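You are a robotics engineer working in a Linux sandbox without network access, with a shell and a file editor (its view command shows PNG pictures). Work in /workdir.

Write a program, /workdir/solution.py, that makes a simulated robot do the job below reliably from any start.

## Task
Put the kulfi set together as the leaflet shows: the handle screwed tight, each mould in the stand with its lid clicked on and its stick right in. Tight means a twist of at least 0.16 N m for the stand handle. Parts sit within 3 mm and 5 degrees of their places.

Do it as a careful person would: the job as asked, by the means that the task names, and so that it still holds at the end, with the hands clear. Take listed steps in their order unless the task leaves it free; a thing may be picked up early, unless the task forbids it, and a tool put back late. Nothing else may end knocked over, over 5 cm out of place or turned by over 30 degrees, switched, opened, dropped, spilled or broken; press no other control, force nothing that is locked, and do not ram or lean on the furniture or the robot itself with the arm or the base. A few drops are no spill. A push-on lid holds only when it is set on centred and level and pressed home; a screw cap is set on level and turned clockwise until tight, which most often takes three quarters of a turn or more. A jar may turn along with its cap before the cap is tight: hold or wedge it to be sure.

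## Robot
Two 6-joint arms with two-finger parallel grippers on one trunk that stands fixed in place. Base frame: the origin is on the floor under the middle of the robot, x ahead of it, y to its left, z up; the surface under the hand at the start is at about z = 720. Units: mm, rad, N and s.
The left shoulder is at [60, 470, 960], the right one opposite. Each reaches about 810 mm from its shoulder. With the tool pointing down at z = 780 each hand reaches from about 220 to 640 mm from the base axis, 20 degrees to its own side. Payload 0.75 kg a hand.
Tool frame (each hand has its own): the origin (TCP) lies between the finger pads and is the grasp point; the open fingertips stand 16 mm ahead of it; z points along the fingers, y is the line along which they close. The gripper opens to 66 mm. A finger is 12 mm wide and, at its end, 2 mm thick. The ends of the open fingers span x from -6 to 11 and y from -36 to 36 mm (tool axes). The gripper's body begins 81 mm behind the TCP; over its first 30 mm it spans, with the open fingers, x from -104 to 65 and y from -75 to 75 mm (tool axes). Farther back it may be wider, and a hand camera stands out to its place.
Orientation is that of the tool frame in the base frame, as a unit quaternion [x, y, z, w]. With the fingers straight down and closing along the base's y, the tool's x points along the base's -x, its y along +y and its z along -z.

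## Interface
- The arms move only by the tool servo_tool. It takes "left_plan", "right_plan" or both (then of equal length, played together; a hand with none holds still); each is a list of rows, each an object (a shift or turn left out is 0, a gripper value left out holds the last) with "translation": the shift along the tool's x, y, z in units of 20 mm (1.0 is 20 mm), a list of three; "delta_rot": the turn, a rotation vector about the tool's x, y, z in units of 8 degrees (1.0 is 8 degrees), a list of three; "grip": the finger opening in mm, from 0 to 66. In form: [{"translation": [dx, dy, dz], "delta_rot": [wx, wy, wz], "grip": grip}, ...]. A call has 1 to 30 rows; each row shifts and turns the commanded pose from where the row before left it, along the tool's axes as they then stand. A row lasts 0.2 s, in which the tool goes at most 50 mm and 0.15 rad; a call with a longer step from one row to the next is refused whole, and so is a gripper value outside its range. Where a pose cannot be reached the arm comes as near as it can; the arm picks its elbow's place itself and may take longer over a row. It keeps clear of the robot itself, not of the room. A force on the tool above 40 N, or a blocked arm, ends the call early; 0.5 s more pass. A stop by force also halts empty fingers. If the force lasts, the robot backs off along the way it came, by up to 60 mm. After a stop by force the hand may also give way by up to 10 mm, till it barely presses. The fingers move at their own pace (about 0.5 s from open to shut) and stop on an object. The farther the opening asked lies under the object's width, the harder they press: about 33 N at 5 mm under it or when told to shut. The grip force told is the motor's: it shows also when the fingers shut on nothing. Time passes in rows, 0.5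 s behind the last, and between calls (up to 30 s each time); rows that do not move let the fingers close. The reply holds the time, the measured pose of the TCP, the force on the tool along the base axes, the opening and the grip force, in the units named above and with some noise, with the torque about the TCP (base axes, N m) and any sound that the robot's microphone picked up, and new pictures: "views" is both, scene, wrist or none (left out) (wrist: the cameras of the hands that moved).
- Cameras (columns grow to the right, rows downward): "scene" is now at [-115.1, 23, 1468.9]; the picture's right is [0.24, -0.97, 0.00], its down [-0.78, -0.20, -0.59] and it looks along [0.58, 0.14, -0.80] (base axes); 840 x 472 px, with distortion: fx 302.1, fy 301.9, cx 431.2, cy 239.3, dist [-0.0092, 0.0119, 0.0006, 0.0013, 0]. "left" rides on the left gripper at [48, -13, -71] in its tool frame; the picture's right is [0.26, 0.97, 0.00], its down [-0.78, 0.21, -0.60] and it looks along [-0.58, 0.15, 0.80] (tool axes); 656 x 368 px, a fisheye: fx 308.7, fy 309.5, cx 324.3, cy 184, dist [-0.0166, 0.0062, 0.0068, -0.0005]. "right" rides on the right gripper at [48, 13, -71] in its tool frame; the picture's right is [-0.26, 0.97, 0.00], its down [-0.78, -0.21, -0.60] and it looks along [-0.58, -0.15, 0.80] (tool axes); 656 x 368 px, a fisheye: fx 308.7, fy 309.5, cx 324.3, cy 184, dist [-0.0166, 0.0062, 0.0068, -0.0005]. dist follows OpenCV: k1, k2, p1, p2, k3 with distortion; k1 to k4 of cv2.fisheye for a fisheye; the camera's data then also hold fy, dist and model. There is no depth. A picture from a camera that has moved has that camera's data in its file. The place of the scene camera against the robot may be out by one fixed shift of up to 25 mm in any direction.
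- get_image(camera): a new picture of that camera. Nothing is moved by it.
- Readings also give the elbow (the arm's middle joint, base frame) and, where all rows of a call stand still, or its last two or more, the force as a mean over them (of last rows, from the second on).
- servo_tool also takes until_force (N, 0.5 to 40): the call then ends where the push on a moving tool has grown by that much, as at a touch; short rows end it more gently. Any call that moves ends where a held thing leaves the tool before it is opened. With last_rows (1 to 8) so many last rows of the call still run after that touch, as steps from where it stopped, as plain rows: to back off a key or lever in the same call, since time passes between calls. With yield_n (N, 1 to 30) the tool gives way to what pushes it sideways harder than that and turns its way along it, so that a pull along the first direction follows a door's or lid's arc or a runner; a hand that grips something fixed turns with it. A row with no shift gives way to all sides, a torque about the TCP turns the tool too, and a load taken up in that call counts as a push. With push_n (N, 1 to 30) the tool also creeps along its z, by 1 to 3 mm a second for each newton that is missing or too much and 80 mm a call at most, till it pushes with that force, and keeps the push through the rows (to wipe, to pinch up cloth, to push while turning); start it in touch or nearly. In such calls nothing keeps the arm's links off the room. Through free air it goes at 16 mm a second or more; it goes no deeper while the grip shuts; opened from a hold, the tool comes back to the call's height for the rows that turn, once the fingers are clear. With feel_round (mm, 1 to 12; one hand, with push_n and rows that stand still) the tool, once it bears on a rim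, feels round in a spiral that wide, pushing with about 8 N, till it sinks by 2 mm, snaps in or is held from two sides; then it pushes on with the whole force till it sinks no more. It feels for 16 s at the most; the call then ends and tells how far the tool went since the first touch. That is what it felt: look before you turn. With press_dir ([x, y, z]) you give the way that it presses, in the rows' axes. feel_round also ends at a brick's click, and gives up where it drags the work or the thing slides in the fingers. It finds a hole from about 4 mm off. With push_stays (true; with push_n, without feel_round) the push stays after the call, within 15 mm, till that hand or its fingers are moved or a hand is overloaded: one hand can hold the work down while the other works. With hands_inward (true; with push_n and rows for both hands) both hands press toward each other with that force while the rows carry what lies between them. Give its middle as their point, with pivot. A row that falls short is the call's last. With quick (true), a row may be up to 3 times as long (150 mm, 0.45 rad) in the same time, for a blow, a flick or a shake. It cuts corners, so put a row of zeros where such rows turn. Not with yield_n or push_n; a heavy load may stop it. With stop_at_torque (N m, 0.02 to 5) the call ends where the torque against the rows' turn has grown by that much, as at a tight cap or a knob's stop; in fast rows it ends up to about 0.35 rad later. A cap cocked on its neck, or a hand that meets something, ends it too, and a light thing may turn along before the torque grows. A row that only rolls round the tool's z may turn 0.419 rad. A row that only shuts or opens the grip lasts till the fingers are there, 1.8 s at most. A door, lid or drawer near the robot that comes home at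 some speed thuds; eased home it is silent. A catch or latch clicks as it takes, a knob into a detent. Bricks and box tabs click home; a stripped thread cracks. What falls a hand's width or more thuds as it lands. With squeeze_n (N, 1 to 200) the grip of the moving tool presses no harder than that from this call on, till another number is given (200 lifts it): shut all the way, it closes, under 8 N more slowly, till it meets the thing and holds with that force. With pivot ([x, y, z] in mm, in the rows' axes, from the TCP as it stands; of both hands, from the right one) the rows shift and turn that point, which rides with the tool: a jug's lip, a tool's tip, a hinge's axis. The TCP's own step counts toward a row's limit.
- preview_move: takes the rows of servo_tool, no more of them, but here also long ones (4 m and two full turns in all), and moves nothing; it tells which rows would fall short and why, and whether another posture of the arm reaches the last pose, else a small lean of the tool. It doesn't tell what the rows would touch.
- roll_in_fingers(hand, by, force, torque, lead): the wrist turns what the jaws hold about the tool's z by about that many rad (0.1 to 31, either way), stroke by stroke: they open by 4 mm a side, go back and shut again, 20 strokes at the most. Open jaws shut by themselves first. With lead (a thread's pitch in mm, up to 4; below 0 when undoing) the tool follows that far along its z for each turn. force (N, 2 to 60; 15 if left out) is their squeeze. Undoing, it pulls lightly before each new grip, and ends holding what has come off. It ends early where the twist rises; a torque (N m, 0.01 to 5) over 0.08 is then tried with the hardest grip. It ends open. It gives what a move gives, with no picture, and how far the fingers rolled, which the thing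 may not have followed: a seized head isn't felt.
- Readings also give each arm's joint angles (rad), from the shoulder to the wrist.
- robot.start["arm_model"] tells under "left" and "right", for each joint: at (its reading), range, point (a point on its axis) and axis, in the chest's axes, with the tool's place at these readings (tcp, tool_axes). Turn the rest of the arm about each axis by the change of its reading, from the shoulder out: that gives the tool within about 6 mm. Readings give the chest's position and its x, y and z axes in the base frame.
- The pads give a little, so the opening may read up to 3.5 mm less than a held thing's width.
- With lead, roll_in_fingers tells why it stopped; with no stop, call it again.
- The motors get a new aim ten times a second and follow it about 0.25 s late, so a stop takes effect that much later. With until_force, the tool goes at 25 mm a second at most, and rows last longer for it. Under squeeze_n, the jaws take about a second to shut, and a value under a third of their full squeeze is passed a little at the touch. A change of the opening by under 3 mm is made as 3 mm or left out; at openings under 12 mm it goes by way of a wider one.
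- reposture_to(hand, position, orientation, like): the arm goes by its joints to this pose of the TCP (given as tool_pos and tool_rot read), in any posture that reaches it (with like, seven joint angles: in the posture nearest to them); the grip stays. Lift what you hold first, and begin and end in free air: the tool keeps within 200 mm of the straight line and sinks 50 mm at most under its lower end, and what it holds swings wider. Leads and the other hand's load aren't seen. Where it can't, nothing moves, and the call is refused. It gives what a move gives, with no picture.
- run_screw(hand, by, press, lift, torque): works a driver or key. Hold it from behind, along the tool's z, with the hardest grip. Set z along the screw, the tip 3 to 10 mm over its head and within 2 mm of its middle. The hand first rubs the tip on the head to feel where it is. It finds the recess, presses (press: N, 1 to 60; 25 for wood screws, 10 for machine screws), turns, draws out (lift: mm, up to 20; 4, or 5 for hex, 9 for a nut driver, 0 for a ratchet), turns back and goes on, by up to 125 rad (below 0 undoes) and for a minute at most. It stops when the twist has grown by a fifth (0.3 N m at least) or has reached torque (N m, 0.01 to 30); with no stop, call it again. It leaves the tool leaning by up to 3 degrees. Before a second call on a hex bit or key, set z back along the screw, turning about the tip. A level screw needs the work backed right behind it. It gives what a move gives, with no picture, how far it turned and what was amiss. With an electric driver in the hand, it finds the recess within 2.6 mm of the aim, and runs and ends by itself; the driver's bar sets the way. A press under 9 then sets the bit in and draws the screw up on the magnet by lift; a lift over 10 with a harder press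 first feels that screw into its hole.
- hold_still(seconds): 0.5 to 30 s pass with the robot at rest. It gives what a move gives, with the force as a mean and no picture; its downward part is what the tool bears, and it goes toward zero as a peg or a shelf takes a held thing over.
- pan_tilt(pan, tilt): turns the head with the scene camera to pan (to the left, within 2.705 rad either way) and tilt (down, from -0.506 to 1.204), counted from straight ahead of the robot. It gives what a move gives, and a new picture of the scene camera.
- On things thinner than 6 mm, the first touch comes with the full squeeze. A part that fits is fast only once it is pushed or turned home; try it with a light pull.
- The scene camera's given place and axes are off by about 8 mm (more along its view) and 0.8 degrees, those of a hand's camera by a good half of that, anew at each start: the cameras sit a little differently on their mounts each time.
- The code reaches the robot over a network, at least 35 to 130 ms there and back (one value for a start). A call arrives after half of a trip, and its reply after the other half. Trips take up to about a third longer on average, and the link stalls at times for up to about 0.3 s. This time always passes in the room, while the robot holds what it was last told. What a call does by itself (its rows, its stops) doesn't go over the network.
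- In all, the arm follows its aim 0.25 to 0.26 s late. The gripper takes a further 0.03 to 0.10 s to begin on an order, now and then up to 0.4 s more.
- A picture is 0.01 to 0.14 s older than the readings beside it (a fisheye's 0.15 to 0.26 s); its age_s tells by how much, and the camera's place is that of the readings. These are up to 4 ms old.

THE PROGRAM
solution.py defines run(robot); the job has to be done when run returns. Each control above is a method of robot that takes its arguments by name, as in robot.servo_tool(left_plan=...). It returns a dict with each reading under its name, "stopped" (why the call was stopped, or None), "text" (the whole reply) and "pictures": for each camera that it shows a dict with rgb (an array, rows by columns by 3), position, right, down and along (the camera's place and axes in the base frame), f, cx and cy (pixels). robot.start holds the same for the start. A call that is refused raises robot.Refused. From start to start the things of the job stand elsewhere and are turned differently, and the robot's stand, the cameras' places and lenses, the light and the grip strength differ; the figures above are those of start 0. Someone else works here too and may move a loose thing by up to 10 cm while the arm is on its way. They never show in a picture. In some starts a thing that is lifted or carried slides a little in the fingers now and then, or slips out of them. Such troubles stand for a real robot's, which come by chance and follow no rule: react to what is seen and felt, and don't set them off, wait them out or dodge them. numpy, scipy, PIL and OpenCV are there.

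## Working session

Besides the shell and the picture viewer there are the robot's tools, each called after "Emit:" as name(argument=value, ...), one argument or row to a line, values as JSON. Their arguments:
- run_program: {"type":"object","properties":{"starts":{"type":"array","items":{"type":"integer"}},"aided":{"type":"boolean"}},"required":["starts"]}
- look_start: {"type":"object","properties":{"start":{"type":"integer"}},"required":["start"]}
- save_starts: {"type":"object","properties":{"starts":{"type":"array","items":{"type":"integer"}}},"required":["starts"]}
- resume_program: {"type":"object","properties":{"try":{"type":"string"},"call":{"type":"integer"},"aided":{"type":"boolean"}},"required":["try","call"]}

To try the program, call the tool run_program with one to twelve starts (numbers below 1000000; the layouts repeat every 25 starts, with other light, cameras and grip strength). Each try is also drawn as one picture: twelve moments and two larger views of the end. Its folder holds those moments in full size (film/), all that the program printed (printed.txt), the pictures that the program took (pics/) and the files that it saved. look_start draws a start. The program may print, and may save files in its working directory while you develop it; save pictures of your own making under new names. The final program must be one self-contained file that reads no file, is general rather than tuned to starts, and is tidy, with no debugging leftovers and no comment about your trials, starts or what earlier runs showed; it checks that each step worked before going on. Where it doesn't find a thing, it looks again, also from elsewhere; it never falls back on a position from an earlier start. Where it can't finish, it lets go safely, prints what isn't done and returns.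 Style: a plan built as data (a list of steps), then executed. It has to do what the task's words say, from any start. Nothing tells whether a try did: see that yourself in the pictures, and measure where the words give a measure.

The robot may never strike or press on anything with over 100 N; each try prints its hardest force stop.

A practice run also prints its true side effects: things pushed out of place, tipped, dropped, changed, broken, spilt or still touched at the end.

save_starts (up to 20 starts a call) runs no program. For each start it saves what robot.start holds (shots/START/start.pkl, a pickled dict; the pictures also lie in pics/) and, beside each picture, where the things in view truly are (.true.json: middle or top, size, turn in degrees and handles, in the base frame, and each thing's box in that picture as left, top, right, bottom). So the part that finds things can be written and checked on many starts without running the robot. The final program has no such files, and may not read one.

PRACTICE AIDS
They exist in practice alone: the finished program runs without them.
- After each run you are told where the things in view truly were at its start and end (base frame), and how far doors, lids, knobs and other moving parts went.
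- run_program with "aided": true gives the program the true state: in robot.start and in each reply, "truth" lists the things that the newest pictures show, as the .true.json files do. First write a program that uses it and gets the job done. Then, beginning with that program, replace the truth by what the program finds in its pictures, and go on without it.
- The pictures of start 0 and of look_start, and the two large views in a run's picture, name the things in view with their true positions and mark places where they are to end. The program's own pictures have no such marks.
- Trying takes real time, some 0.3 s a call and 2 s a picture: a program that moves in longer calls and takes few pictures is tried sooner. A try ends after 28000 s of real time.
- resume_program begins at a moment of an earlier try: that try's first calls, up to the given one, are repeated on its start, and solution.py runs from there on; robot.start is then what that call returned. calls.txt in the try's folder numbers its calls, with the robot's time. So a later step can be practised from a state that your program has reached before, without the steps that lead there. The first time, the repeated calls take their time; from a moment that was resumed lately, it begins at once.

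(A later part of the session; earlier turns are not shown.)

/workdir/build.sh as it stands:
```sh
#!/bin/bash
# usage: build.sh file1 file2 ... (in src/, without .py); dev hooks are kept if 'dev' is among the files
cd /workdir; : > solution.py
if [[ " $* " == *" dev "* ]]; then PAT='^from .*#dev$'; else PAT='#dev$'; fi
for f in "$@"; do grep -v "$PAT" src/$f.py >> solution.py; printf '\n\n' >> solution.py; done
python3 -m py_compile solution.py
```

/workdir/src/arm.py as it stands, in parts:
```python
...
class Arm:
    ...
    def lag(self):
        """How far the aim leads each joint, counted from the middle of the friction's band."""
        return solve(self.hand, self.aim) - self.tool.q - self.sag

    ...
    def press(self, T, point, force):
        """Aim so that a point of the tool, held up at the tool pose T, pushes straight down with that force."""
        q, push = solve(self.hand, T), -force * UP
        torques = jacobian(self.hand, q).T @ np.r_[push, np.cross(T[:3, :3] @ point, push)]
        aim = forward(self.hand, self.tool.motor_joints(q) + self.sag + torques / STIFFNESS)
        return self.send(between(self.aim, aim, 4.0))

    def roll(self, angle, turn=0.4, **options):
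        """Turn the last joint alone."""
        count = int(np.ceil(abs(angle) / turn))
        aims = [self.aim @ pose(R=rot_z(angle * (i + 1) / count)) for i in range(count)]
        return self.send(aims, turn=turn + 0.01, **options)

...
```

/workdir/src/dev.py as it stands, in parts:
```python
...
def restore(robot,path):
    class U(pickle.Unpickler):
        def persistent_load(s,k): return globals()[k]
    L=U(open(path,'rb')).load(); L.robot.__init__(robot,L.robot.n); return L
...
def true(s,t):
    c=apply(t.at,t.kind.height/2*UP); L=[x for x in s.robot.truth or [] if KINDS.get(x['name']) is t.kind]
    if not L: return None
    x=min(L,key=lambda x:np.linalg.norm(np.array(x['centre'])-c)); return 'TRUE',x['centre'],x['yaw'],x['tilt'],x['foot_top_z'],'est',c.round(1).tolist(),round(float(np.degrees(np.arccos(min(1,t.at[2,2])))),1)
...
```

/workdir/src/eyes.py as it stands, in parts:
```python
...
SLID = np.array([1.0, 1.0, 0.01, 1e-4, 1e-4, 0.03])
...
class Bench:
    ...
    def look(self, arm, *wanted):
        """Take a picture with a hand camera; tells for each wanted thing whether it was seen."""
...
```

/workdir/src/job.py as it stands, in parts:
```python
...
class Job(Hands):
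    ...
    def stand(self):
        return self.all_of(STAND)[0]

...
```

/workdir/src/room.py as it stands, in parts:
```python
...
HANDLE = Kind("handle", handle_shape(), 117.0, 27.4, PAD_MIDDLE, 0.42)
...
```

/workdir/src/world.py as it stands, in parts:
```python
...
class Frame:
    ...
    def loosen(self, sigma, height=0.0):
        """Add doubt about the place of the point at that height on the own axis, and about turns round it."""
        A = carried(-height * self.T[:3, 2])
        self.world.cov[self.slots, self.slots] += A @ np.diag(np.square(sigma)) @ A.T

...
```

```bash
cd /workdir; sed -n 1,110p runs/017_start0/printed.txt | cut -c1-260
```

```text
  look 7 right stand n834 s0.65 x7 | 
  look 9 right stand n813 s0.67 x6 | 
  look 11 left stand n835 s0.62 x4 | 
  look 14 left stand n831 s0.63 x13 | 
  look 16 left stand n839 s0.61 x9 | 
  look 18 left stand!! n826 s0.64 x31; stand n827 s0.64 x6 | 
CHOOSE handle left lean 12 pick 0.0 put 0.0
  look 21 left stand n163 s0.76 x5; handle n113 s0.61 x3 | 
  look 23 left stand n183 s0.74 x3; handle n128 s0.61 x1 | 
  look 25 left stand n150 s0.72 x4; handle n128 s0.62 x3 | 
    miss [ 0.  -0.7  2.4]
    miss [-0.1 -0.2  0.4]
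  look 29 left stand n162 s0.77 x3; handle n122 s0.59 x1 | 
  look 31 left stand n393 s0.69 x10; handle n123 s0.61 x0 | 
  look 33 right stand n830 s0.61 x19; handle n98 s0.68 x2 | 
  look 36 right stand n795 s0.62 x2; handle n99 s0.68 x1 | 
    miss [-0.2 -0.5 -2.3]
    miss [-0.5 -0.4 -0.5]
    lower -1.5 [-0.47 -0.86 -1.96] [ 2.4 -0.6  3.2]
    lower -6 [ 0.32  0.09 -5.95] [ 0.9 -1.7  2.8]
    lower -9.5 [-0.02  0.04 -8.98] [ 0.  -1.6  5.5]
  look 43 right stand n784 s0.62 x2; handle n123 s0.65 x2 | 
   ('TRUE', [466.0, 189.0, 844.0], -93.0, 0, [779.0, 908.0], 'est', [465.0, 191.4, 844.1], 0.7)
FITTED handle None [-0.17 -0.21  0.1 ] [-0.01 -0.  ] t 71.9
CHECKPOINT set call 43 t 71.9
  look 46 right stand n782 s0.62 x1; handle n114 s0.66 x4 | 
  foot [-0.28 -0.19 58.39] ('TRUE', [466.0, 189.0, 844.0], -93.0, 0, [779.0, 908.0], 'est', [465.3, 192.5, 843.9], 1.4) ('TRUE', [466.0, 189.0, 754.0], -113.0, 0, [720.0, 788.0], 'est', [465.2, 190.6, 755.2], 0.1)
    miss [-0.1 -0.2 -0.6]
pressed t 84.6 tcp [464.06 192.9  900.23] F [-1.7  1.6  7.7] M [-0.05 -0.1  -0.14] w 26.6 lag [ 2. 20. 10.  5.  1. -3.]
rolled None t 92.8 tcp [462.18 191.57 898.43] F [-2.  -1.   7.3] M [ 0.11 -0.16  0.16] w 26.6 lag [ 7. 16. 11.  2. -4.  5.]
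  look 54 right stand n784 s0.62 x1; handle n123 s0.59 x2 | 
  foot [ 0.03 -0.03 57.87] ('TRUE', [466.0, 189.0, 843.0], -49.0, 0, [778.0, 907.0], 'est', [464.9, 191.3, 843.5], 0.4) ('TRUE', [466.0, 189.0, 754.0], -113.0, 0, [720.0, 788.0], 'est', [465.2, 190.8, 755.3], 0.1)
    miss [-1.7  0.1  0.2]
    miss [ 1.  -0.8  1.4]
    miss [1.3 0.3 0.6]
pressed t 107.1 tcp [462.5  191.69 899.78] F [-5.3  3.2  5.5] M [ 0.   -0.19  0.05] w 26.3 lag [ 3. 26. -1.  1.  8.  6.]
rolled None t 112.1 tcp [462.9  192.26 898.26] F [-2.   1.2  4.9] M [0.27 0.13 0.16] w 26.3 lag [ 2. 17.  9. -1. -3.  5.]
  look 65 right stand n785 s0.62 x1; handle n116 s0.69 x3 | 
  foot [ 0.02  0.03 57.04] ('TRUE', [466.0, 190.0, 841.0], -1.0, 0, [777.0, 906.0], 'est', [464.4, 192.2, 842.7], 0.5) ('TRUE', [466.0, 190.0, 754.0], -114.0, 0, [720.0, 788.0], 'est', [464.7, 191.8, 755.3], 0.1)
    miss [0.4 1.  0.3]
    miss [-0.2 -0.6 -0.4]
pressed t 123.5 tcp [461.87 192.56 898.67] F [-7.7  4.2  3.9] M [-0.08 -0.22  0.07] w 26.6 lag [ 2. 22.  6.  2.  0.  1.]
rolled None t 128.5 tcp [461.79 192.21 897.4 ] F [-3.2  1.5  6. ] M [ 0.12 -0.13  0.15] w 26.6 lag [ 3. 15. 13.  2. -8.  8.]
  look 74 right stand n785 s0.61 x1; handle n122 s0.61 x4 | 
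  foot [ 0.02 -0.03 55.87] ('TRUE', [465.0, 190.0, 840.0], 43.0, 0, [776.0, 905.0], 'est', [464.3, 192.6, 841.6], 0.4) ('TRUE', [465.0, 190.0, 754.0], -114.0, 0, [720.0, 788.0], 'est', [464.2, 192.2, 755.4], 0.1)
    miss [ 0.3 -0.4 -0.2]
pressed t 138.8 tcp [462.02 191.71 897.31] F [-6.9  3.9  4.9] M [-0.03 -0.28 -0.07] w 26.3 lag [ 4. 21.  7.  2.  2. -4.]
rolled None t 146.2 tcp [462.04 192.01 896.05] F [-6.9  4.6  4.3] M [ 0.05 -0.27  0.08] w 26.3 lag [ 5. 15. 12. -1. -4.  3.]
  look 82 right stand n786 s0.62 x1; handle n116 s0.67 x4 | 
  foot [ 0.01  0.09 54.83] ('TRUE', [465.0, 190.0, 839.0], 91.0, 0, [775.0, 904.0], 'est', [463.9, 192.3, 840.6], 0.4) ('TRUE', [465.0, 190.0, 754.0], -114.0, 0, [720.0, 788.0], 'est', [464.2, 192.0, 755.4], 0.1)
    miss [0.1 0.5 0.6]
pressed t 156.9 tcp [461.76 191.84 896.2 ] F [-3.2  1.3  4.9] M [-0.07 -0.28 -0.07] w 26.6 lag [ 3. 19. 10.  1. -1. -1.]
  EXTRA 86 {'stopped in row 12 (left hand)': 'the torque grew by the amount asked; the commanded pose is now the measured one'}
rolled stopped in row 12 (left hand): the torque grew by the amount asked; the commanded pose is now the measured one t 162.7 tcp [461.07 192.73 895.43] F [-0.7  0.8  5.9] M [-0.08  0.05  0.12] w 26.6 lag [-0. 20. 12.  1. -2.  8.]
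CHECKPOINT tight call 87 t 162.7
more 0.572 t 165.1 tcp [461.24 192.88 895.32] F [ 3.7 -1.8 13.3] M [0.13 0.14 0.25] w 26.6 lag [-1. 30. 17. -0. -0. 18.]
  look 90 right stand n782 s0.61 x1; handle n110 s0.56 x3 | 
('TRUE', [465.0, 190.0, 839.0], -98.0, 0, [774.0, 903.0], 'est', [463.8, 192.4, 840.3], 0.5) ('TRUE', [465.0, 190.0, 754.0], -114.0, 0, [720.0, 788.0], 'est', [464.2, 192.0, 755.5], 0.1)
more 0.600 t 166.5 tcp [461.29 192.85 895.39] F [ 2.4 -3.4 13.1] M [0.1  0.16 0.21] w 26.6 lag [-1. 30. 17. -0.  0. 14.]
  look 92 right stand n782 s0.62 x0; handle n110 s0.57 x1 | 
('TRUE', [465.0, 190.0, 839.0], -99.0, 0, [774.0, 903.0], 'est', [463.8, 192.6, 840.2], 0.6) ('TRUE', [465.0, 190.0, 754.0], -114.0, 0, [720.0, 788.0], 'est', [464.2, 192.1, 755.5], 0.1)
more 0.623 t 167.9 tcp [461.46 192.8  895.37] F [ 2.6 -3.2 13.5] M [0.18 0.14 0.27] w 26.6 lag [-1. 30. 16. -0.  1. 17.]
  look 94 right stand n781 s0.61 x0; handle n110 s0.60 x1 | 
('TRUE', [465.0, 190.0, 839.0], -100.0, 0, [774.0, 903.0], 'est', [463.7, 192.5, 840.1], 0.7) ('TRUE', [465.0, 190.0, 754.0], -114.0, 0, [720.0, 788.0], 'est', [464.1, 192.0, 755.6], 0.1)
more 0.651 t 169.3 tcp [461.47 192.82 895.41] F [ 3.1 -1.5 14. ] M [0.14 0.11 0.23] w 26.6 lag [-1. 30. 16.  0.  1. 14.]
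  look 96 right stand n782 s0.61 x0; handle n111 s0.58 x1 | 
('TRUE', [465.0, 190.0, 839.0], -102.0, 0, [774.0, 903.0], 'est', [463.8, 192.7, 840.1], 0.7) ('TRUE', [465.0, 190.0, 754.0], -114.0, 0, [720.0, 788.0], 'est', [464.2, 192.1, 755.6], 0.1)
more 0.670 t 170.7 tcp [461.46 192.81 895.45] F [ 3.1 -2.9 14.1] M [0.17 0.13 0.33] w 26.6 lag [-1. 30. 16. -0.  1. 20.]
  look 98 right stand n781 s0.62 x0; handle n109 s0.61 x2 | 
('TRUE', [465.0, 190.0, 839.0], -103.0, 0, [774.0, 903.0], 'est', [463.9, 192.7, 840.1], 0.8) ('TRUE', [465.0, 190.0, 754.0], -114.0, 0, [720.0, 788.0], 'est', [464.2, 192.1, 755.6], 0.1)
more 0.693 t 172.1 tcp [461.32 192.97 895.57] F [-4.1  1.6 10.8] M [-0.11 -0.12  0.41] w 26.6 lag [-1. 30. 17. -0.  0. 22.]
  look 100 right stand n781 s0.62 x0; handle n107 s0.62 x2 | 
('TRUE', [465.0, 190.0, 839.0], -104.0, 0, [774.0, 903.0], 'est', [463.9, 192.9, 840.1], 0.8) ('TRUE', [465.0, 190.0, 754.0], -114.0, 0, [720.0, 788.0], 'est', [464.2, 192.2, 755.7], 0.1)
more 0.719 t 173.5 tcp [461.47 192.78 895.54] F [ 3.7 -3.4 13.4] M [0.18 0.14 0.37] w 26.6 lag [-1. 30. 16. -0.  2. 21.]
  look 102 right stand n781 s0.61 x0; handle n108 s0.62 x2 | 
('TRUE', [465.0, 190.0, 839.0], -105.0, 0, [774.0, 903.0], 'est', [463.9, 192.9, 840.1], 0.8) ('TRUE', [465.0, 190.0, 754.0], -114.0, 0, [720.0, 788.0], 'est', [464.2, 192.1, 755.7], 0.1)
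more 0.747 t 174.9 tcp [461.45 192.76 895.57] F [ 2.4 -2.6 12.9] M [0.15 0.14 0.37] w 26.6 lag [-1. 30. 16.  0.  2. 18.]
  look 104 right stand n781 s0.61 x0; handle n109 s0.63 x1 | 
('TRUE', [465.0, 190.0, 839.0], -106.0, 0, [774.0, 903.0], 'est', [464.0, 193.0, 840.1], 0.8) ('TRUE', [465.0, 190.0, 754.0], -114.0, 0, [720.0, 788.0], 'est', [464.3, 192.3, 755.7], 0.1)
more 0.771 t 176.3 tcp [461.52 192.81 895.55] F [ 2.9 -2.9 13.1] M [0.19 0.12 0.4 ] w 26.6 lag [-1. 30. 16.  0.  2. 19.]
  look 106 right stand n781 s0.61 x0; handle n110 s0.62 x1 | 
('TRUE', [465.0, 190.0, 839.0], -107.0, 0, [774.0, 903.0], 'est', [464.0, 193.0, 840.1], 0.9) ('TRUE', [465.0, 190.0, 754.0], -114.0, 0, [720.0, 788.0], 'est', [464.2, 192.3, 755.8], 0.1)
more 0.789 t 177.8 tcp [461.46 192.85 895.58] F [-4.2  2.9 10.2] M [-0.06 -0.15  0.42] w 26.6 lag [-1. 30. 16. -0.  2. 25.]
  look 108 right stand n781 s0.61 x0; handle n110 s0.62 x1 | 
('TRUE', [465.0, 190.0, 839.0], -108.0, 0, [774.0, 903.0], 'est', [464.0, 193.0, 840.1], 0.9) ('TRUE', [465.0, 190.0, 754.0], -114.0, 0, [720.0, 788.0], 'est', [464.3, 192.3, 755.8], 0.1)
more 0.817 t 179.2 tcp [461.46 192.86 895.6 ] F [-3.9  1.3 10.7] M [-0.13 -0.08  0.39] w 26.6 lag [-1. 30. 16.  0.  2. 23.]
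  look 110 right stand n781 s0.62 x0; handle n109 s0.60 x1 | 
('TRUE', [465.0, 190.0, 839.0], -110.0, 0, [774.0, 903.0], 'est', [464.0, 193.0, 840.1], 0.9) ('TRUE', [465.0, 190.0, 754.0], -114.0, 0, [720.0, 788.0], 'est', [464.3, 192.2, 755.8], 0.1)
more 0.841 t 180.6 tcp [461.29 192.99 895.45] F [-4.4  2.6 10.4] M [-0.15 -0.12  0.4 ] w 26.6 lag [-1. 30. 15.  0.  2. 24.]
  look 112 right stand n781 s0.62 x0; handle n110 s0.59 x1 | 
('TRUE', [465.0, 190.0, 839.0], -110.0, 0, [774.0, 903.0], 'est', [464.1, 193.1, 840.2], 0.9) ('TRUE', [465.0, 190.0, 754.0], -114.0, 0, [720.0, 788.0], 'est', [464.3, 192.3, 755.9], 0.1)
CHECKPOINT screwed call 115 t 186.0
CHOOSE mould left lean 24 pick 0.8 put 0.3
  look 118 left stand n380 s0.74 x6; mould n111 s0.89 x10 | 
  look 120 left stand n333 s0.73 x6; mould n116 s0.80 x5 | 
  look 122 left stand n286 s0.69 x7; mould n118 s0.74 x5 | 
    miss [-2.1  1.8 -1.7]
    miss [ 0.1 -0.1 -0.1]
  look 126 left stand n324 s0.75 x4; mould n112 s0.74 x1 | 
  look 128 left stand n346 s0.73 x4; mould n113 s0.56 x0 | 
  look 130 right stand n607 s0.62 x0; mould n65 s0.46 x3 | 
  look 133 right stand n566 s0.64 x1; mould n66 s0.47 x2 | 
    miss [-0.4 -1.  -1.6]
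    miss [-0.8 -1.4  0.4]
    miss [0.9 0.7 0.4]
    miss [0.8 0.2 0.4]
    lower -1.5 [ 0.24  0.67 -1.63] [-2.   0.8  2.8]
    lower -6 [ 1.46  0.86 -5.62] [0.2 2.1 3.4]
    lower -12 [ -0.51   0.37 -12.81] [-3.5  5.   1.9]
    lower -22 [  2.07  -1.47 -20.81] [ 1.  -0.8  4.3]
```

View /workdir/runs/017_start0/film.png

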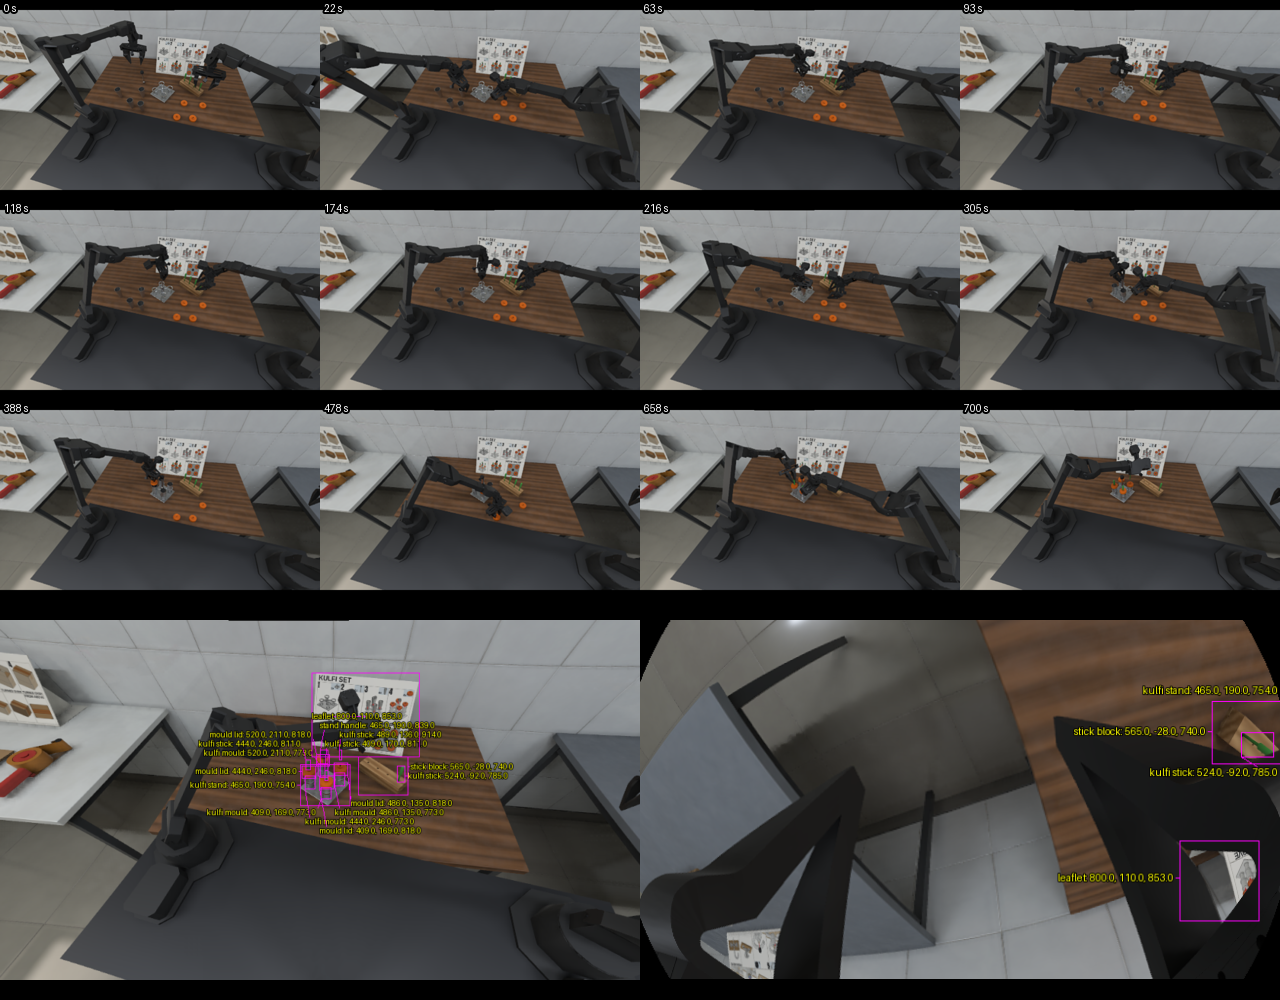

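```bash
cd /workdir && cat > src/exp10.py <<'EOF'
def run(robot):
    J=restore(robot,'/workdir/runs/017_start0/tight_87.ck'); A,B=J.arms
    def show(tag):
        J.stand.frame.loosen(SLID*3); J.look(B,J.stand,J.handle); print(tag,J.true(J.handle)[1:5],J.true(J.stand)[1:3])
    def rolls(n,d):
        for i in range(n):
            A.roll(d,rest=3); print('q6 %.3f Mz %.2f lag %.0f Fz %.0f'%(A.tool.q[5],A.moment[2],A.lag()[5]*1e3,A.force[2]))
    A.press(A.at,HANDLE.pad,14)
    rolls(14,-0.06); show('undone')
    rolls(14,0.06); show('back')
    for k in range(4): rolls(8,0.04); show('on')
    rolls(12,-0.04); show('undo')
EOF
./build.sh kin cam fit shapes parts world arm room eyes moves job dev exp10; grep -n "lifted\|carried\|^down\|STAND\|more 0\|rolled" runs/017_start7/printed.txt runs/017_start14/printed.txt | cut -c1-220
```

```text
runs/017_start7/printed.txt:9:STAND [457.74 -30.37] [-77.78  77.78  -0.26] 10.0 []
runs/017_start7/printed.txt:15:lifted t 64.9 tcp [455.16 -35.25 793.94] F [ 3.1  4.3 -9. ] M [ 0.1  -0.06 -0.03] w 7.0 lag [ -1. -21.  -7.  -1.   3.   5.]
runs/017_start7/printed.txt:16:carried t 68.5 tcp [373.41  41.46 795.14] F [ -6.9 -12.6  -3.3] M [0.07 0.04 0.08] w 7.0 lag [  4.  12. -12.  -3.   3.   4.]
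runs/017_start7/printed.txt:17:down t 70.0 tcp [377.53  45.25 794.71] F [-5.  -6.7 -0.2] M [-0.17  0.3   0.02] w 7.0 lag [-6. 18. -9. -0. -4.  1.]
runs/017_start7/printed.txt:46:rolled None t 157.3 tcp [379.52  48.47 897.59] F [-2.1  4.2  5.6] M [-0.39  0.06  0.15] w 26.6 lag [ 0. 19. 11.  2.  4.  8.]
runs/017_start7/printed.txt:51:rolled None t 176.8 tcp [378.71  48.95 896.27] F [-2.  -0.8  5.5] M [-0.31 -0.08  0.12] w 26.2 lag [ 3. 18. 11. -1. -1.  2.]
runs/017_start7/printed.txt:56:rolled None t 194.6 tcp [378.16  49.41 895.74] F [-1.5  1.4  4.8] M [-0.5   0.1   0.18] w 26.6 lag [ 2. 21.  7.  0.  3.  8.]
runs/017_start7/printed.txt:62:rolled None t 214.7 tcp [379.24  48.77 895.04] F [-1.4  2.4  4.1] M [-0.32  0.02  0.17] w 26.2 lag [ 2. 20. 11. -1.  0.  8.]
runs/017_start7/printed.txt:70:rolled stopped in row 13 (left hand): the torque grew by the amount asked; the commanded pose is now the measured one t 233.4 tcp [379.29  50.42 894.43] F [-1.1  2.3  6.5] M [-0.1   0.03 -0
runs/017_start7/printed.txt:72:more 0.730 t 236.1 tcp [379.32  50.54 894.41] F [-1.8  1.8 13.5] M [-0.21 -0.03  0.41] w 26.2 lag [-0. 32. 17. -0. -1. 26.]
runs/017_start7/printed.txt:75:more 0.754 t 237.6 tcp [379.36  50.58 894.44] F [ 0.2 -1.  12.8] M [0.01 0.01 0.56] w 26.2 lag [-0. 32. 17. -0. -1. 27.]
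runs/017_start7/printed.txt:78:more 0.773 t 239.1 tcp [379.36  50.85 894.54] F [-5.8  5.6 11.1] M [-0.27 -0.11  0.65] w 26.2 lag [-0. 32. 18. -1. -2. 33.]
runs/017_start7/printed.txt:81:more 0.801 t 240.6 tcp [379.48  51.18 894.46] F [-5.6  5.7 12.9] M [-0.28 -0.15  0.62] w 26.0 lag [-0. 32. 17. -3. -3. 30.]
runs/017_start7/printed.txt:84:more 0.822 t 242.1 tcp [379.53  51.33 894.45] F [-4.6  4.9 12. ] M [-0.28 -0.16  0.59] w 26.2 lag [-0. 32. 17. -3. -3. 34.]
runs/017_start7/printed.txt:87:more 0.852 t 243.6 tcp [379.81  51.5  894.36] F [ 2.5 -4.3 14.8] M [-0.03 -0.2   0.62] w 26.2 lag [-2. 32. 17. -0. -3. 29.]
runs/017_start7/printed.txt:90:more 0.871 t 245.1 tcp [379.69  51.68 894.5 ] F [-3.3  4.6 11.8] M [-0.33 -0.19  0.55] w 26.2 lag [-2. 32. 18. -0. -4. 35.]
runs/017_start7/printed.txt:93:more 0.901 t 246.6 tcp [379.72  51.8  894.48] F [ 5.3 -8.1 15.5] M [-0.02  0.01  0.6 ] w 26.4 lag [-1. 33. 15. -2. -2. 30.]
runs/017_start7/printed.txt:96:more 0.932 t 248.1 tcp [379.96  52.11 894.46] F [ 1.  -1.1 13.4] M [-0.28 -0.1   0.31] w 26.4 lag [-1. 33. 15. -4. -2. 24.]
runs/017_start7/printed.txt:99:more 0.958 t 249.7 tcp [380.47  52.64 894.28] F [-0.5  1.7 11.1] M [-0.13 -0.21  0.35] w 26.4 lag [-4. 33. 15. -2. -3. 23.]
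runs/017_start7/printed.txt:102:more 0.981 t 251.2 tcp [380.72  52.84 894.29] F [-1.1  1.8 13.7] M [-0.25 -0.12  0.43] w 26.2 lag [-4. 33. 15. -4. -3. 25.]
runs/017_start7/printed.txt:177:STAND [378.66  48.68] [0.   0.   1.83] 10.0 []
runs/017_start7/printed.txt:182:lifted t 412.2 tcp [377.97  51.93 893.74] F [ -2.2   3.1 -12.9] M [-0.23 -0.15 -0.11] w 26.2 lag [  1. -18. -14.  -2.   4.  -3.]
runs/017_start7/printed.txt:183:carried t 417.5 tcp [373.61  49.67 895.96] F [-8.8 14.7 -7.5] M [-0.05  0.02 -0.1 ] w 26.2 lag [ -5.  10. -12.   4.   2.  -3.]
runs/017_start7/printed.txt:184:down t 418.9 tcp [375.93  49.76 893.33] F [ 1.5 -6.7  6.9] M [0.34 0.34 0.11] w 26.2 lag [  6.  15.  13.   6. -15.  -4.]
runs/017_start14/printed.txt:36:rolled None t 103.1 tcp [459.24  70.34 896.86] F [-2.3  0.8  5.4] M [-0.05  0.18  0.15] w 26.5 lag [ 4. 16. 19. -2. -6.  7.]
runs/017_start14/printed.txt:42:rolled None t 121.5 tcp [460.15  70.33 895.83] F [ 10.1 -10.7   9.7] M [0.09 0.03 0.15] w 26.5 lag [ 1. 21. 10. -0.  3.  6.]
runs/017_start14/printed.txt:47:rolled None t 138.8 tcp [459.6   70.49 895.69] F [ 0.5 -0.3  5.5] M [-0.09  0.07  0.16] w 26.5 lag [ 1. 24.  6.  3.  4. 10.]
runs/017_start14/printed.txt:54:rolled None t 156.8 tcp [456.03  69.27 892.92] F [-9.6  9.1  4.6] M [-0.25 -0.1   0.14] w 26.5 lag [ 8. 22.  5. -0. -2. 10.]
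runs/017_start14/printed.txt:62:rolled stopped in row 13 (left hand): the torque grew by the amount asked; the commanded pose is now the measured one t 176.5 tcp [453.85  67.49 893.16] F [-0.7  0.4  6.8] M [0.02 0.16 0.2
runs/017_start14/printed.txt:64:more 0.494 t 179.0 tcp [453.93  67.56 893.16] F [-7.   6.6 10.2] M [-0.24  0.05  0.46] w 26.7 lag [-0. 35. 17. -1.  0. 25.]
runs/017_start14/printed.txt:67:more 0.520 t 180.9 tcp [453.98  67.48 893.2 ] F [-3.5  2.7 11.4] M [-0.15  0.13  0.41] w 26.7 lag [-0. 35. 17. -1.  1. 24.]
runs/017_start14/printed.txt:70:more 0.550 t 182.4 tcp [453.97  67.46 893.18] F [-3.3  2.8 11.1] M [-0.21  0.14  0.46] w 26.7 lag [ 0. 35. 17. -1.  1. 19.]
runs/017_start14/printed.txt:73:more 0.574 t 183.9 tcp [454.    67.56 893.08] F [-6.4  5.7 11. ] M [-0.27  0.05  0.44] w 26.7 lag [ 0. 35. 17. -2.  1. 20.]
runs/017_start14/printed.txt:76:more 0.595 t 185.4 tcp [453.92  67.49 893.31] F [-9.2  8.4  9.9] M [-0.25  0.02  0.42] w 26.7 lag [ 1. 33. 21. -3. -3. 24.]
runs/017_start14/printed.txt:79:more 0.625 t 186.9 tcp [453.76  67.46 893.06] F [ 6.  -7.1 15.2] M [0.02 0.15 0.46] w 26.7 lag [ 1. 36. 15. -3.  2. 19.]
runs/017_start14/printed.txt:82:more 0.649 t 188.4 tcp [453.82  67.42 892.6 ] F [ 7.7 -8.1 16.9] M [0.03 0.15 0.44] w 26.7 lag [ 1. 37. 11. -3.  6. 20.]
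runs/017_start14/printed.txt:85:more 0.675 t 189.9 tcp [453.79  67.41 892.32] F [ 0.2 -1.9 12.2] M [0.02 0.08 0.42] w 26.7 lag [ 1. 31. 21. -3. -4. 19.]
runs/017_start14/printed.txt:88:more 0.696 t 191.4 tcp [453.87  67.44 892.22] F [ 6.7 -9.1 14.7] M [0.06 0.15 0.38] w 26.7 lag [ 1. 34. 16. -3.  2. 23.]
runs/017_start14/printed.txt:91:more 0.729 t 193.4 tcp [453.66  67.43 890.47] F [-0.1 -2.   9.1] M [-0.09 -0.06  0.2 ] w 25.1 lag [ 1. 34.  9. -3.  9. 14.]
runs/017_start14/printed.txt:94:more 0.754 t 194.9 tcp [453.57  67.43 889.99] F [ 3.7 -4.4 10. ] M [-0.06 -0.04  0.24] w 24.8 lag [ 1. 35.  7. -3. 10. 15.]
runs/017_start14/printed.txt:97:more 0.780 t 196.4 tcp [453.37  67.38 889.5 ] F [ 3.9 -5.4  8.6] M [0.03 0.05 0.27] w 24.8 lag [ 1. 34.  7. -2. 10. 14.]
runs/017_start14/printed.txt:168:STAND [453.3   68.29] [ 0.    0.   -2.09] 10.0 []
runs/017_start14/printed.txt:175:lifted t 341.4 tcp [449.44  69.47 897.57] F [-1.   1.  -8.6] M [-0.11 -0.12 -0.02] w 26.5 lag [ -1. -18. -14.  -0.   1.   7.]
runs/017_start14/printed.txt:176:carried t 347.4 tcp [454.5   75.56 897.45] F [-14.3  10.6  -0.7] M [ 0.06 -0.14  0.17] w 26.5 lag [  4.  12. -15.  -9.   4.   6.]
runs/017_start14/printed.txt:177:down t 348.8 tcp [455.86  74.61 897.53] F [-2.9  5.2  1.4] M [ 0.29  0.15 -0.02] w 26.5 lag [-10.  17.  13. -19. -14.  10.]
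```

Emit:
resume_program(
  try="017_start0",
  call=87,
  aided=true,
)

```text
start 0: the program ran to its end; ended at 266 s after 80 calls; force stops 0; side effects: ku handle is still touched; picture: runs/018_start0/film.png
truly, at the start (base frame, mm): kulfi stand middle [466.0, 189.0, 754.0], turned -113.0 degrees; kulfi mould middle [270.0, 291.0, 765.0], turned 1.0 degrees; kulfi stick middle [603.0, 35.0, 785.0], turned -121.0 degrees; kulfi mould middle [276.0, 373.0, 765.0], turned 137.0 degrees; kulfi stick middle [578.0, -8.0, 785.0], turned -121.0 degrees; kulfi mould middle [392.0, 331.0, 765.0], turned -141.0 degrees; kulfi stick middle [552.0, -51.0, 785.0], turned -121.0 degrees; kulfi mould middle [349.0, 504.0, 765.0], turned 122.0 degrees; kulfi stick middle [525.0, -92.0, 785.0], turned -121.0 degrees; mould lid middle [269.0, 37.0, 731.0], turned -55.0 degrees; mould lid middle [286.0, -73.0, 731.0], turned -88.0 degrees; mould lid middle [400.0, 4.0, 731.0], turned -97.0 degrees; mould lid middle [412.0, -134.0, 731.0], turned -80.0 degrees; stand handle middle [540.0, 377.0, 785.0], turned -69.0 degrees; stick block middle [565.0, -28.0, 740.0], turned -121.0 degrees
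truly, at the end (base frame, mm): kulfi stand middle [461.0, 189.0, 754.0], turned -119.0 degrees; kulfi mould middle [270.0, 291.0, 765.0], turned 1.0 degrees; kulfi stick middle [603.0, 35.0, 785.0], turned -121.0 degrees; kulfi mould middle [276.0, 373.0, 765.0], turned 137.0 degrees; kulfi stick middle [578.0, -8.0, 785.0], turned -121.0 degrees; kulfi mould middle [392.0, 331.0, 765.0], turned -141.0 degrees; kulfi stick middle [552.0, -51.0, 785.0], turned -121.0 degrees; kulfi mould middle [349.0, 504.0, 765.0], turned 122.0 degrees; kulfi stick middle [525.0, -92.0, 785.0], turned -121.0 degrees; mould lid middle [269.0, 37.0, 731.0], turned -55.0 degrees; mould lid middle [286.0, -73.0, 731.0], turned -88.0 degrees; mould lid middle [400.0, 4.0, 731.0], turned -97.0 degrees; mould lid middle [412.0, -134.0, 731.0], turned -80.0 degrees; stand handle middle [461.0, 189.0, 839.0], turned -98.0 degrees; stick block middle [565.0, -28.0, 740.0], turned -121.0 degrees; leaflet middle [800.0, 110.0, 853.0], turned -87.0 degrees
5
q6 0.014 Mz 0.09 lag 11 Fz 14
q6 0.070 Mz 0.15 lag 15 Fz 14
q6 0.131 Mz 0.14 lag 14 Fz 14
q6 0.195 Mz 0.16 lag 9 Fz 14
q6 0.250 Mz 0.13 lag 15 Fz 14
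q6 0.309 Mz 0.15 lag 16 Fz 14
q6 0.368 Mz 0.19 lag 17 Fz 14
q6 0.427 Mz 0.23 lag 17 Fz 14
q6 0.490 Mz 0.32 lag 15 Fz 12
q6 0.546 Mz 0.32 lag 19 Fz 12
  look 118 right stand n781 s0.61 x0; handle n109 s0.61 x2 | 
back ([465.0, 190.0, 839.0], -97.0, 0, [774.0, 903.0]) ([465.0, 190.0, 754.0], -114.0)
q6 0.583 Mz 0.33 lag 22 Fz 12
q6 0.627 Mz 0.39 lag 18 Fz 12
q6 0.661 Mz 0.39 lag 24 Fz 15
q6 0.696 Mz 0.43 lag 29 Fz 15
q6 0.745 Mz 0.46 lag 20 Fz 15
q6 0.784 Mz 0.42 lag 21 Fz 11
q6 0.817 Mz 0.43 lag 28 Fz 14
q6 0.866 Mz 0.38 lag 19 Fz 15
  look 127 right stand n781 s0.61 x0; handle n111 s0.65 x2 | 
on ([465.0, 190.0, 839.0], -110.0, 0, [774.0, 903.0]) ([465.0, 190.0, 754.0], -114.0)
q6 0.908 Mz 0.31 lag 17 Fz 11
q6 0.948 Mz 0.21 lag 17 Fz 12
q6 0.998 Mz 0.03 lag 7 Fz 13
q6 1.033 Mz 0.07 lag 12 Fz 10
q6 1.058 Mz 0.59 lag 27 Fz 11
q6 1.087 Mz 0.93 lag 38 Fz 11
q6 1.131 Mz 0.89 lag 34 Fz 9
q6 1.182 Mz 0.40 lag 23 Fz 12
  look 136 right stand n778 s0.61 x1; handle n112 s0.67 x2 | 
on ([464.0, 190.0, 839.0], -112.0, 0, [774.0, 903.0]) ([464.0, 190.0, 754.0], -116.0)
q6 1.227 Mz 0.40 lag 18 Fz 9
q6 1.258 Mz 0.55 lag 27 Fz 8
q6 1.295 Mz 0.58 lag 30 Fz 7
q6 1.340 Mz 0.48 lag 25 Fz 9
q6 1.382 Mz 0.50 lag 23 Fz 7
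q6 1.422 Mz 0.43 lag 23 Fz 8
q6 1.461 Mz 0.40 lag 24 Fz 9
q6 1.504 Mz 0.34 lag 21 Fz 7
  look 145 right stand n781 s0.62 x1; handle n106 s0.61 x1 | 
on ([462.0, 189.0, 839.0], -114.0, 0, [774.0, 903.0]) ([462.0, 189.0, 754.0], -118.0)
q6 1.545 Mz 0.29 lag 20 Fz 7
q6 1.588 Mz 0.24 lag 17 Fz 9
q6 1.623 Mz 0.43 lag 22 Fz 7
q6 1.660 Mz 0.47 lag 25 Fz 7
q6 1.693 Mz 0.68 lag 32 Fz 7
q6 1.730 Mz 0.79 lag 35 Fz 7
q6 1.775 Mz 0.55 lag 30 Fz 8
q6 1.819 Mz 0.57 lag 26 Fz 6
  look 154 right stand n771 s0.62 x1; handle n98 s0.59 x3 | 
on ([461.0, 189.0, 839.0], -114.0, 0, [774.0, 903.0]) ([461.0, 189.0, 754.0], -119.0)
q6 1.808 Mz -0.31 lag -3 Fz 6
q6 1.770 Mz -0.21 lag -5 Fz 10
q6 1.731 Mz -0.38 lag -6 Fz 11
q6 1.695 Mz -0.41 lag -10 Fz 8
q6 1.652 Mz -0.40 lag -8 Fz 10
q6 1.614 Mz -0.38 lag -9 Fz 5
q6 1.573 Mz -0.36 lag -8 Fz 5
q6 1.538 Mz -0.38 lag -13 Fz 10
q6 1.501 Mz -0.38 lag -16 Fz 8
q6 1.452 Mz -0.35 lag -7 Fz 6
q6 1.412 Mz -0.30 lag -7 Fz 10
q6 1.368 Mz -0.28 lag -3 Fz 5
  look 167 right stand n771 s0.62 x1; handle n109 s0.62 x3 | 
undo ([461.0, 189.0, 839.0], -98.0, 0, [774.0, 903.0]) ([461.0, 189.0, 754.0], -119.0)
```

```bash
cd /workdir && head -32 runs/018_start0/printed.txt; grep -A2 "^more" runs/017_start7/printed.txt | grep TRUE | sed 's/.est.*TRUE//' | cut -c1-120;  grep -A2 "^more" runs/017_start14/printed.txt | grep TRUE | sed 's/.est.*TRUE//' | cut -c1-120; grep "  foot" runs/017_start14/printed.txt | cut -c1-250
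```

```text
q6 0.510 Mz -0.20 lag -5 Fz 12
q6 0.447 Mz -0.13 lag -2 Fz 13
q6 0.391 Mz -0.18 lag -6 Fz 14
q6 0.332 Mz -0.14 lag -7 Fz 14
q6 0.264 Mz -0.08 lag 1 Fz 12
q6 0.209 Mz -0.12 lag -5 Fz 14
q6 0.152 Mz -0.11 lag -7 Fz 14
q6 0.084 Mz -0.07 lag 1 Fz 16
q6 0.026 Mz -0.12 lag -1 Fz 14
q6 -0.033 Mz -0.09 lag -2 Fz 15
q6 -0.091 Mz -0.08 lag -4 Fz 13
q6 -0.152 Mz -0.15 lag -3 Fz 13
q6 -0.211 Mz -0.14 lag -4 Fz 13
q6 -0.272 Mz -0.15 lag -3 Fz 12
  look 103 right stand n781 s0.62 x1; handle n95 s0.70 x4 | 
undone ([465.0, 190.0, 839.0], -50.0, 0, [774.0, 903.0]) ([465.0, 190.0, 754.0], -114.0)
q6 -0.225 Mz 0.14 lag 10 Fz 16
q6 -0.168 Mz 0.13 lag 13 Fz 15
q6 -0.103 Mz 0.14 lag 8 Fz 13
q6 -0.054 Mz 0.14 lag 19 Fz 15
q6 0.014 Mz 0.09 lag 11 Fz 14
q6 0.070 Mz 0.15 lag 15 Fz 14
q6 0.131 Mz 0.14 lag 14 Fz 14
q6 0.195 Mz 0.16 lag 9 Fz 14
q6 0.250 Mz 0.13 lag 15 Fz 14
q6 0.309 Mz 0.15 lag 16 Fz 14
q6 0.368 Mz 0.19 lag 17 Fz 14
q6 0.427 Mz 0.23 lag 17 Fz 14
q6 0.490 Mz 0.32 lag 15 Fz 12
q6 0.546 Mz 0.32 lag 19 Fz 12
  look 118 right stand n781 s0.61 x0; handle n109 s0.61 x2 | 
back ([465.0, 190.0, 839.0], -97.0, 0, [774.0, 903.0]) ([465.0, 190.0, 754.0], -114.0)
('TRUE', [378.0, 48.0, 839.0], -106.0, 0, [774.0, 903.0], ', [378.0, 48.0, 754.0], -89.0, 0, [720.0, 788.0], 'est', [379
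('TRUE', [378.0, 48.0, 839.0], -108.0, 0, [774.0, 903.0], ', [378.0, 48.0, 754.0], -89.0, 0, [720.0, 788.0], 'est', [379
('TRUE', [378.0, 48.0, 839.0], -108.0, 0, [774.0, 903.0], ', [378.0, 48.0, 754.0], -89.0, 0, [720.0, 788.0], 'est', [379
('TRUE', [378.0, 48.0, 839.0], -108.0, 0, [774.0, 903.0], ', [378.0, 48.0, 754.0], -89.0, 0, [720.0, 788.0], 'est', [379
('TRUE', [378.0, 48.0, 839.0], -108.0, 0, [774.0, 903.0], ', [378.0, 48.0, 754.0], -89.0, 0, [720.0, 788.0], 'est', [379
('TRUE', [378.0, 48.0, 839.0], -108.0, 0, [774.0, 903.0], ', [378.0, 48.0, 754.0], -89.0, 0, [720.0, 788.0], 'est', [379
('TRUE', [378.0, 48.0, 839.0], -108.0, 0, [774.0, 903.0], ', [378.0, 48.0, 754.0], -89.0, 0, [720.0, 788.0], 'est', [379
('TRUE', [378.0, 48.0, 839.0], -108.0, 0, [774.0, 903.0], ', [378.0, 48.0, 754.0], -89.0, 0, [720.0, 788.0], 'est', [380
('TRUE', [378.0, 48.0, 839.0], -108.0, 0, [774.0, 903.0], ', [378.0, 48.0, 754.0], -89.0, 0, [720.0, 788.0], 'est', [380
('TRUE', [378.0, 48.0, 839.0], -108.0, 0, [774.0, 903.0], ', [378.0, 48.0, 754.0], -89.0, 0, [720.0, 788.0], 'est', [380
('TRUE', [378.0, 48.0, 839.0], -108.0, 0, [774.0, 903.0], ', [378.0, 48.0, 754.0], -89.0, 0, [720.0, 788.0], 'est', [380
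('TRUE', [378.0, 48.0, 839.0], -108.0, 0, [774.0, 903.0], ', [378.0, 48.0, 754.0], -89.0, 0, [720.0, 788.0], 'est', [380
('TRUE', [452.0, 72.0, 839.0], -137.0, 0, [774.0, 903.0], ', [452.0, 72.0, 754.0], 146.0, 0, [720.0, 788.0], 'est', [453
('TRUE', [452.0, 72.0, 839.0], -139.0, 0, [774.0, 903.0], ', [452.0, 72.0, 754.0], 146.0, 0, [720.0, 788.0], 'est', [453
('TRUE', [452.0, 72.0, 839.0], -140.0, 0, [774.0, 903.0], ', [452.0, 72.0, 754.0], 146.0, 0, [720.0, 788.0], 'est', [453
('TRUE', [452.0, 72.0, 839.0], -142.0, 0, [774.0, 903.0], ', [452.0, 72.0, 754.0], 146.0, 0, [720.0, 788.0], 'est', [453
('TRUE', [452.0, 72.0, 839.0], -143.0, 0, [774.0, 903.0], ', [452.0, 72.0, 754.0], 146.0, 0, [720.0, 788.0], 'est', [453
('TRUE', [452.0, 72.0, 839.0], -143.0, 0, [774.0, 903.0], ', [452.0, 72.0, 754.0], 146.0, 0, [720.0, 788.0], 'est', [453
('TRUE', [452.0, 72.0, 839.0], -143.0, 0, [774.0, 903.0], ', [452.0, 72.0, 754.0], 146.0, 0, [720.0, 788.0], 'est', [453
('TRUE', [452.0, 72.0, 839.0], -143.0, 0, [774.0, 903.0], ', [452.0, 72.0, 754.0], 146.0, 0, [720.0, 788.0], 'est', [453
('TRUE', [452.0, 72.0, 839.0], -143.0, 0, [774.0, 903.0], ', [452.0, 72.0, 754.0], 146.0, 0, [720.0, 788.0], 'est', [453
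('TRUE', [452.0, 72.0, 839.0], -143.0, 0, [774.0, 903.0], ', [452.0, 72.0, 754.0], 145.0, 0, [720.0, 788.0], 'est', [453
('TRUE', [452.0, 72.0, 839.0], -143.0, 0, [774.0, 903.0], ', [452.0, 72.0, 754.0], 145.0, 0, [720.0, 788.0], 'est', [453
('TRUE', [452.0, 72.0, 839.0], -143.0, 0, [774.0, 903.0], ', [452.0, 72.0, 754.0], 145.0, 0, [720.0, 788.0], 'est', [453
  foot [-0.4  -0.07 58.72] ('TRUE', [459.0, 73.0, 844.0], -135.0, 0, [779.0, 908.0], 'est', [461.0, 70.7, 842.0], 0.7) ('TRUE', [459.0, 73.0, 754.0], 154.0, 0, [720.0, 788.0], 'est', [460.7, 70.1, 752.9], 0.0)
  foot [-0.06  0.   57.78] ('TRUE', [459.0, 73.0, 843.0], -90.0, 0, [778.0, 907.0], 'est', [460.9, 70.6, 841.0], 0.1) ('TRUE', [459.0, 73.0, 754.0], 154.0, 0, [720.0, 788.0], 'est', [460.9, 70.6, 752.9], 0.0)
  foot [-0.05  0.01 56.95] ('TRUE', [459.0, 73.0, 841.0], -45.0, 0, [777.0, 906.0], 'est', [460.8, 70.6, 840.2], 0.2) ('TRUE', [459.0, 73.0, 754.0], 154.0, 0, [720.0, 788.0], 'est', [461.0, 70.7, 752.9], 0.0)
  foot [-0.04  0.03 55.81] ('TRUE', [459.0, 73.0, 840.0], 0.0, 0, [776.0, 905.0], 'est', [460.9, 70.7, 839.1], 0.1) ('TRUE', [459.0, 73.0, 754.0], 154.0, 0, [720.0, 788.0], 'est', [460.9, 70.6, 752.9], 0.1)
  foot [-0.08  0.01 54.79] ('TRUE', [455.0, 72.0, 839.0], 45.0, 0, [775.0, 904.0], 'est', [457.3, 70.3, 838.1], 0.4) ('TRUE', [455.0, 72.0, 754.0], 151.0, 0, [720.0, 788.0], 'est', [457.4, 70.0, 752.9], 0.1)
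```

Emit:
save_starts(
  starts=[25,26,27,28,29,30,31,32,33,34,35,36,37,38,39,40,41,42,43,44],
)

```text
shots/25: start.pkl, pics/000_scene.true.json, pics/000_right.true.json, pics/000_left.true.json
shots/26: start.pkl, pics/000_scene.true.json, pics/000_right.true.json, pics/000_left.true.json
shots/27: start.pkl, pics/000_scene.true.json, pics/000_right.true.json, pics/000_left.true.json
shots/28: start.pkl, pics/000_scene.true.json, pics/000_right.true.json, pics/000_left.true.json
shots/29: start.pkl, pics/000_scene.true.json, pics/000_right.true.json, pics/000_left.true.json
shots/30: start.pkl, pics/000_scene.true.json, pics/000_right.true.json, pics/000_left.true.json
shots/31: start.pkl, pics/000_scene.true.json, pics/000_right.true.json, pics/000_left.true.json
shots/32: start.pkl, pics/000_scene.true.json, pics/000_right.true.json, pics/000_left.true.json
shots/33: start.pkl, pics/000_scene.true.json, pics/000_right.true.json, pics/000_left.true.json
shots/34: start.pkl, pics/000_scene.true.json, pics/000_right.true.json, pics/000_left.true.json
shots/35: start.pkl, pics/000_scene.true.json, pics/000_right.true.json, pics/000_left.true.json
shots/36: start.pkl, pics/000_scene.true.json, pics/000_right.true.json, pics/000_left.true.json
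shots/37: start.pkl, pics/000_scene.true.json, pics/000_right.true.json, pics/000_left.true.json
shots/38: start.pkl, pics/000_scene.true.json, pics/000_right.true.json, pics/000_left.true.json
shots/39: start.pkl, pics/000_scene.true.json, pics/000_right.true.json, pics/000_left.true.json
shots/40: start.pkl, pics/000_scene.true.json, pics/000_right.true.json, pics/000_left.true.json
shots/41: start.pkl, pics/000_scene.true.json, pics/000_right.true.json, pics/000_left.true.json
shots/42: start.pkl, pics/000_scene.true.json, pics/000_right.true.json, pics/000_left.true.json
shots/43: start.pkl, pics/000_scene.true.json, pics/000_right.true.json, pics/000_left.true.json
shots/44: start.pkl, pics/000_scene.true.json, pics/000_right.true.json, pics/000_left.true.json
```

Emit:
save_starts(
  starts=[50,51,52,53,54,55,56,57,58,59,60,61,62,63,64,65,66,67,68,69],
)

```text
shots/50: start.pkl, pics/000_scene.true.json, pics/000_right.true.json, pics/000_left.true.json
shots/51: start.pkl, pics/000_scene.true.json, pics/000_right.true.json, pics/000_left.true.json
shots/52: start.pkl, pics/000_scene.true.json, pics/000_right.true.json, pics/000_left.true.json
shots/53: start.pkl, pics/000_scene.true.json, pics/000_right.true.json, pics/000_left.true.json
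shots/54: start.pkl, pics/000_scene.true.json, pics/000_right.true.json, pics/000_left.true.json
shots/55: start.pkl, pics/000_scene.true.json, pics/000_right.true.json, pics/000_left.true.json
shots/56: start.pkl, pics/000_scene.true.json, pics/000_right.true.json, pics/000_left.true.json
shots/57: start.pkl, pics/000_scene.true.json, pics/000_right.true.json, pics/000_left.true.json
shots/58: start.pkl, pics/000_scene.true.json, pics/000_right.true.json, pics/000_left.true.json
shots/59: start.pkl, pics/000_scene.true.json, pics/000_right.true.json, pics/000_left.true.json
shots/60: start.pkl, pics/000_scene.true.json, pics/000_right.true.json, pics/000_left.true.json
shots/61: start.pkl, pics/000_scene.true.json, pics/000_right.true.json, pics/000_left.true.json
shots/62: start.pkl, pics/000_scene.true.json, pics/000_right.true.json, pics/000_left.true.json
shots/63: start.pkl, pics/000_scene.true.json, pics/000_right.true.json, pics/000_left.true.json
shots/64: start.pkl, pics/000_scene.true.json, pics/000_right.true.json, pics/000_left.true.json
shots/65: start.pkl, pics/000_scene.true.json, pics/000_right.true.json, pics/000_left.true.json
shots/66: start.pkl, pics/000_scene.true.json, pics/000_right.true.json, pics/000_left.true.json
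shots/67: start.pkl, pics/000_scene.true.json, pics/000_right.true.json, pics/000_left.true.json
shots/68: start.pkl, pics/000_scene.true.json, pics/000_right.true.json, pics/000_left.true.json
shots/69: start.pkl, pics/000_scene.true.json, pics/000_right.true.json, pics/000_left.true.json
```

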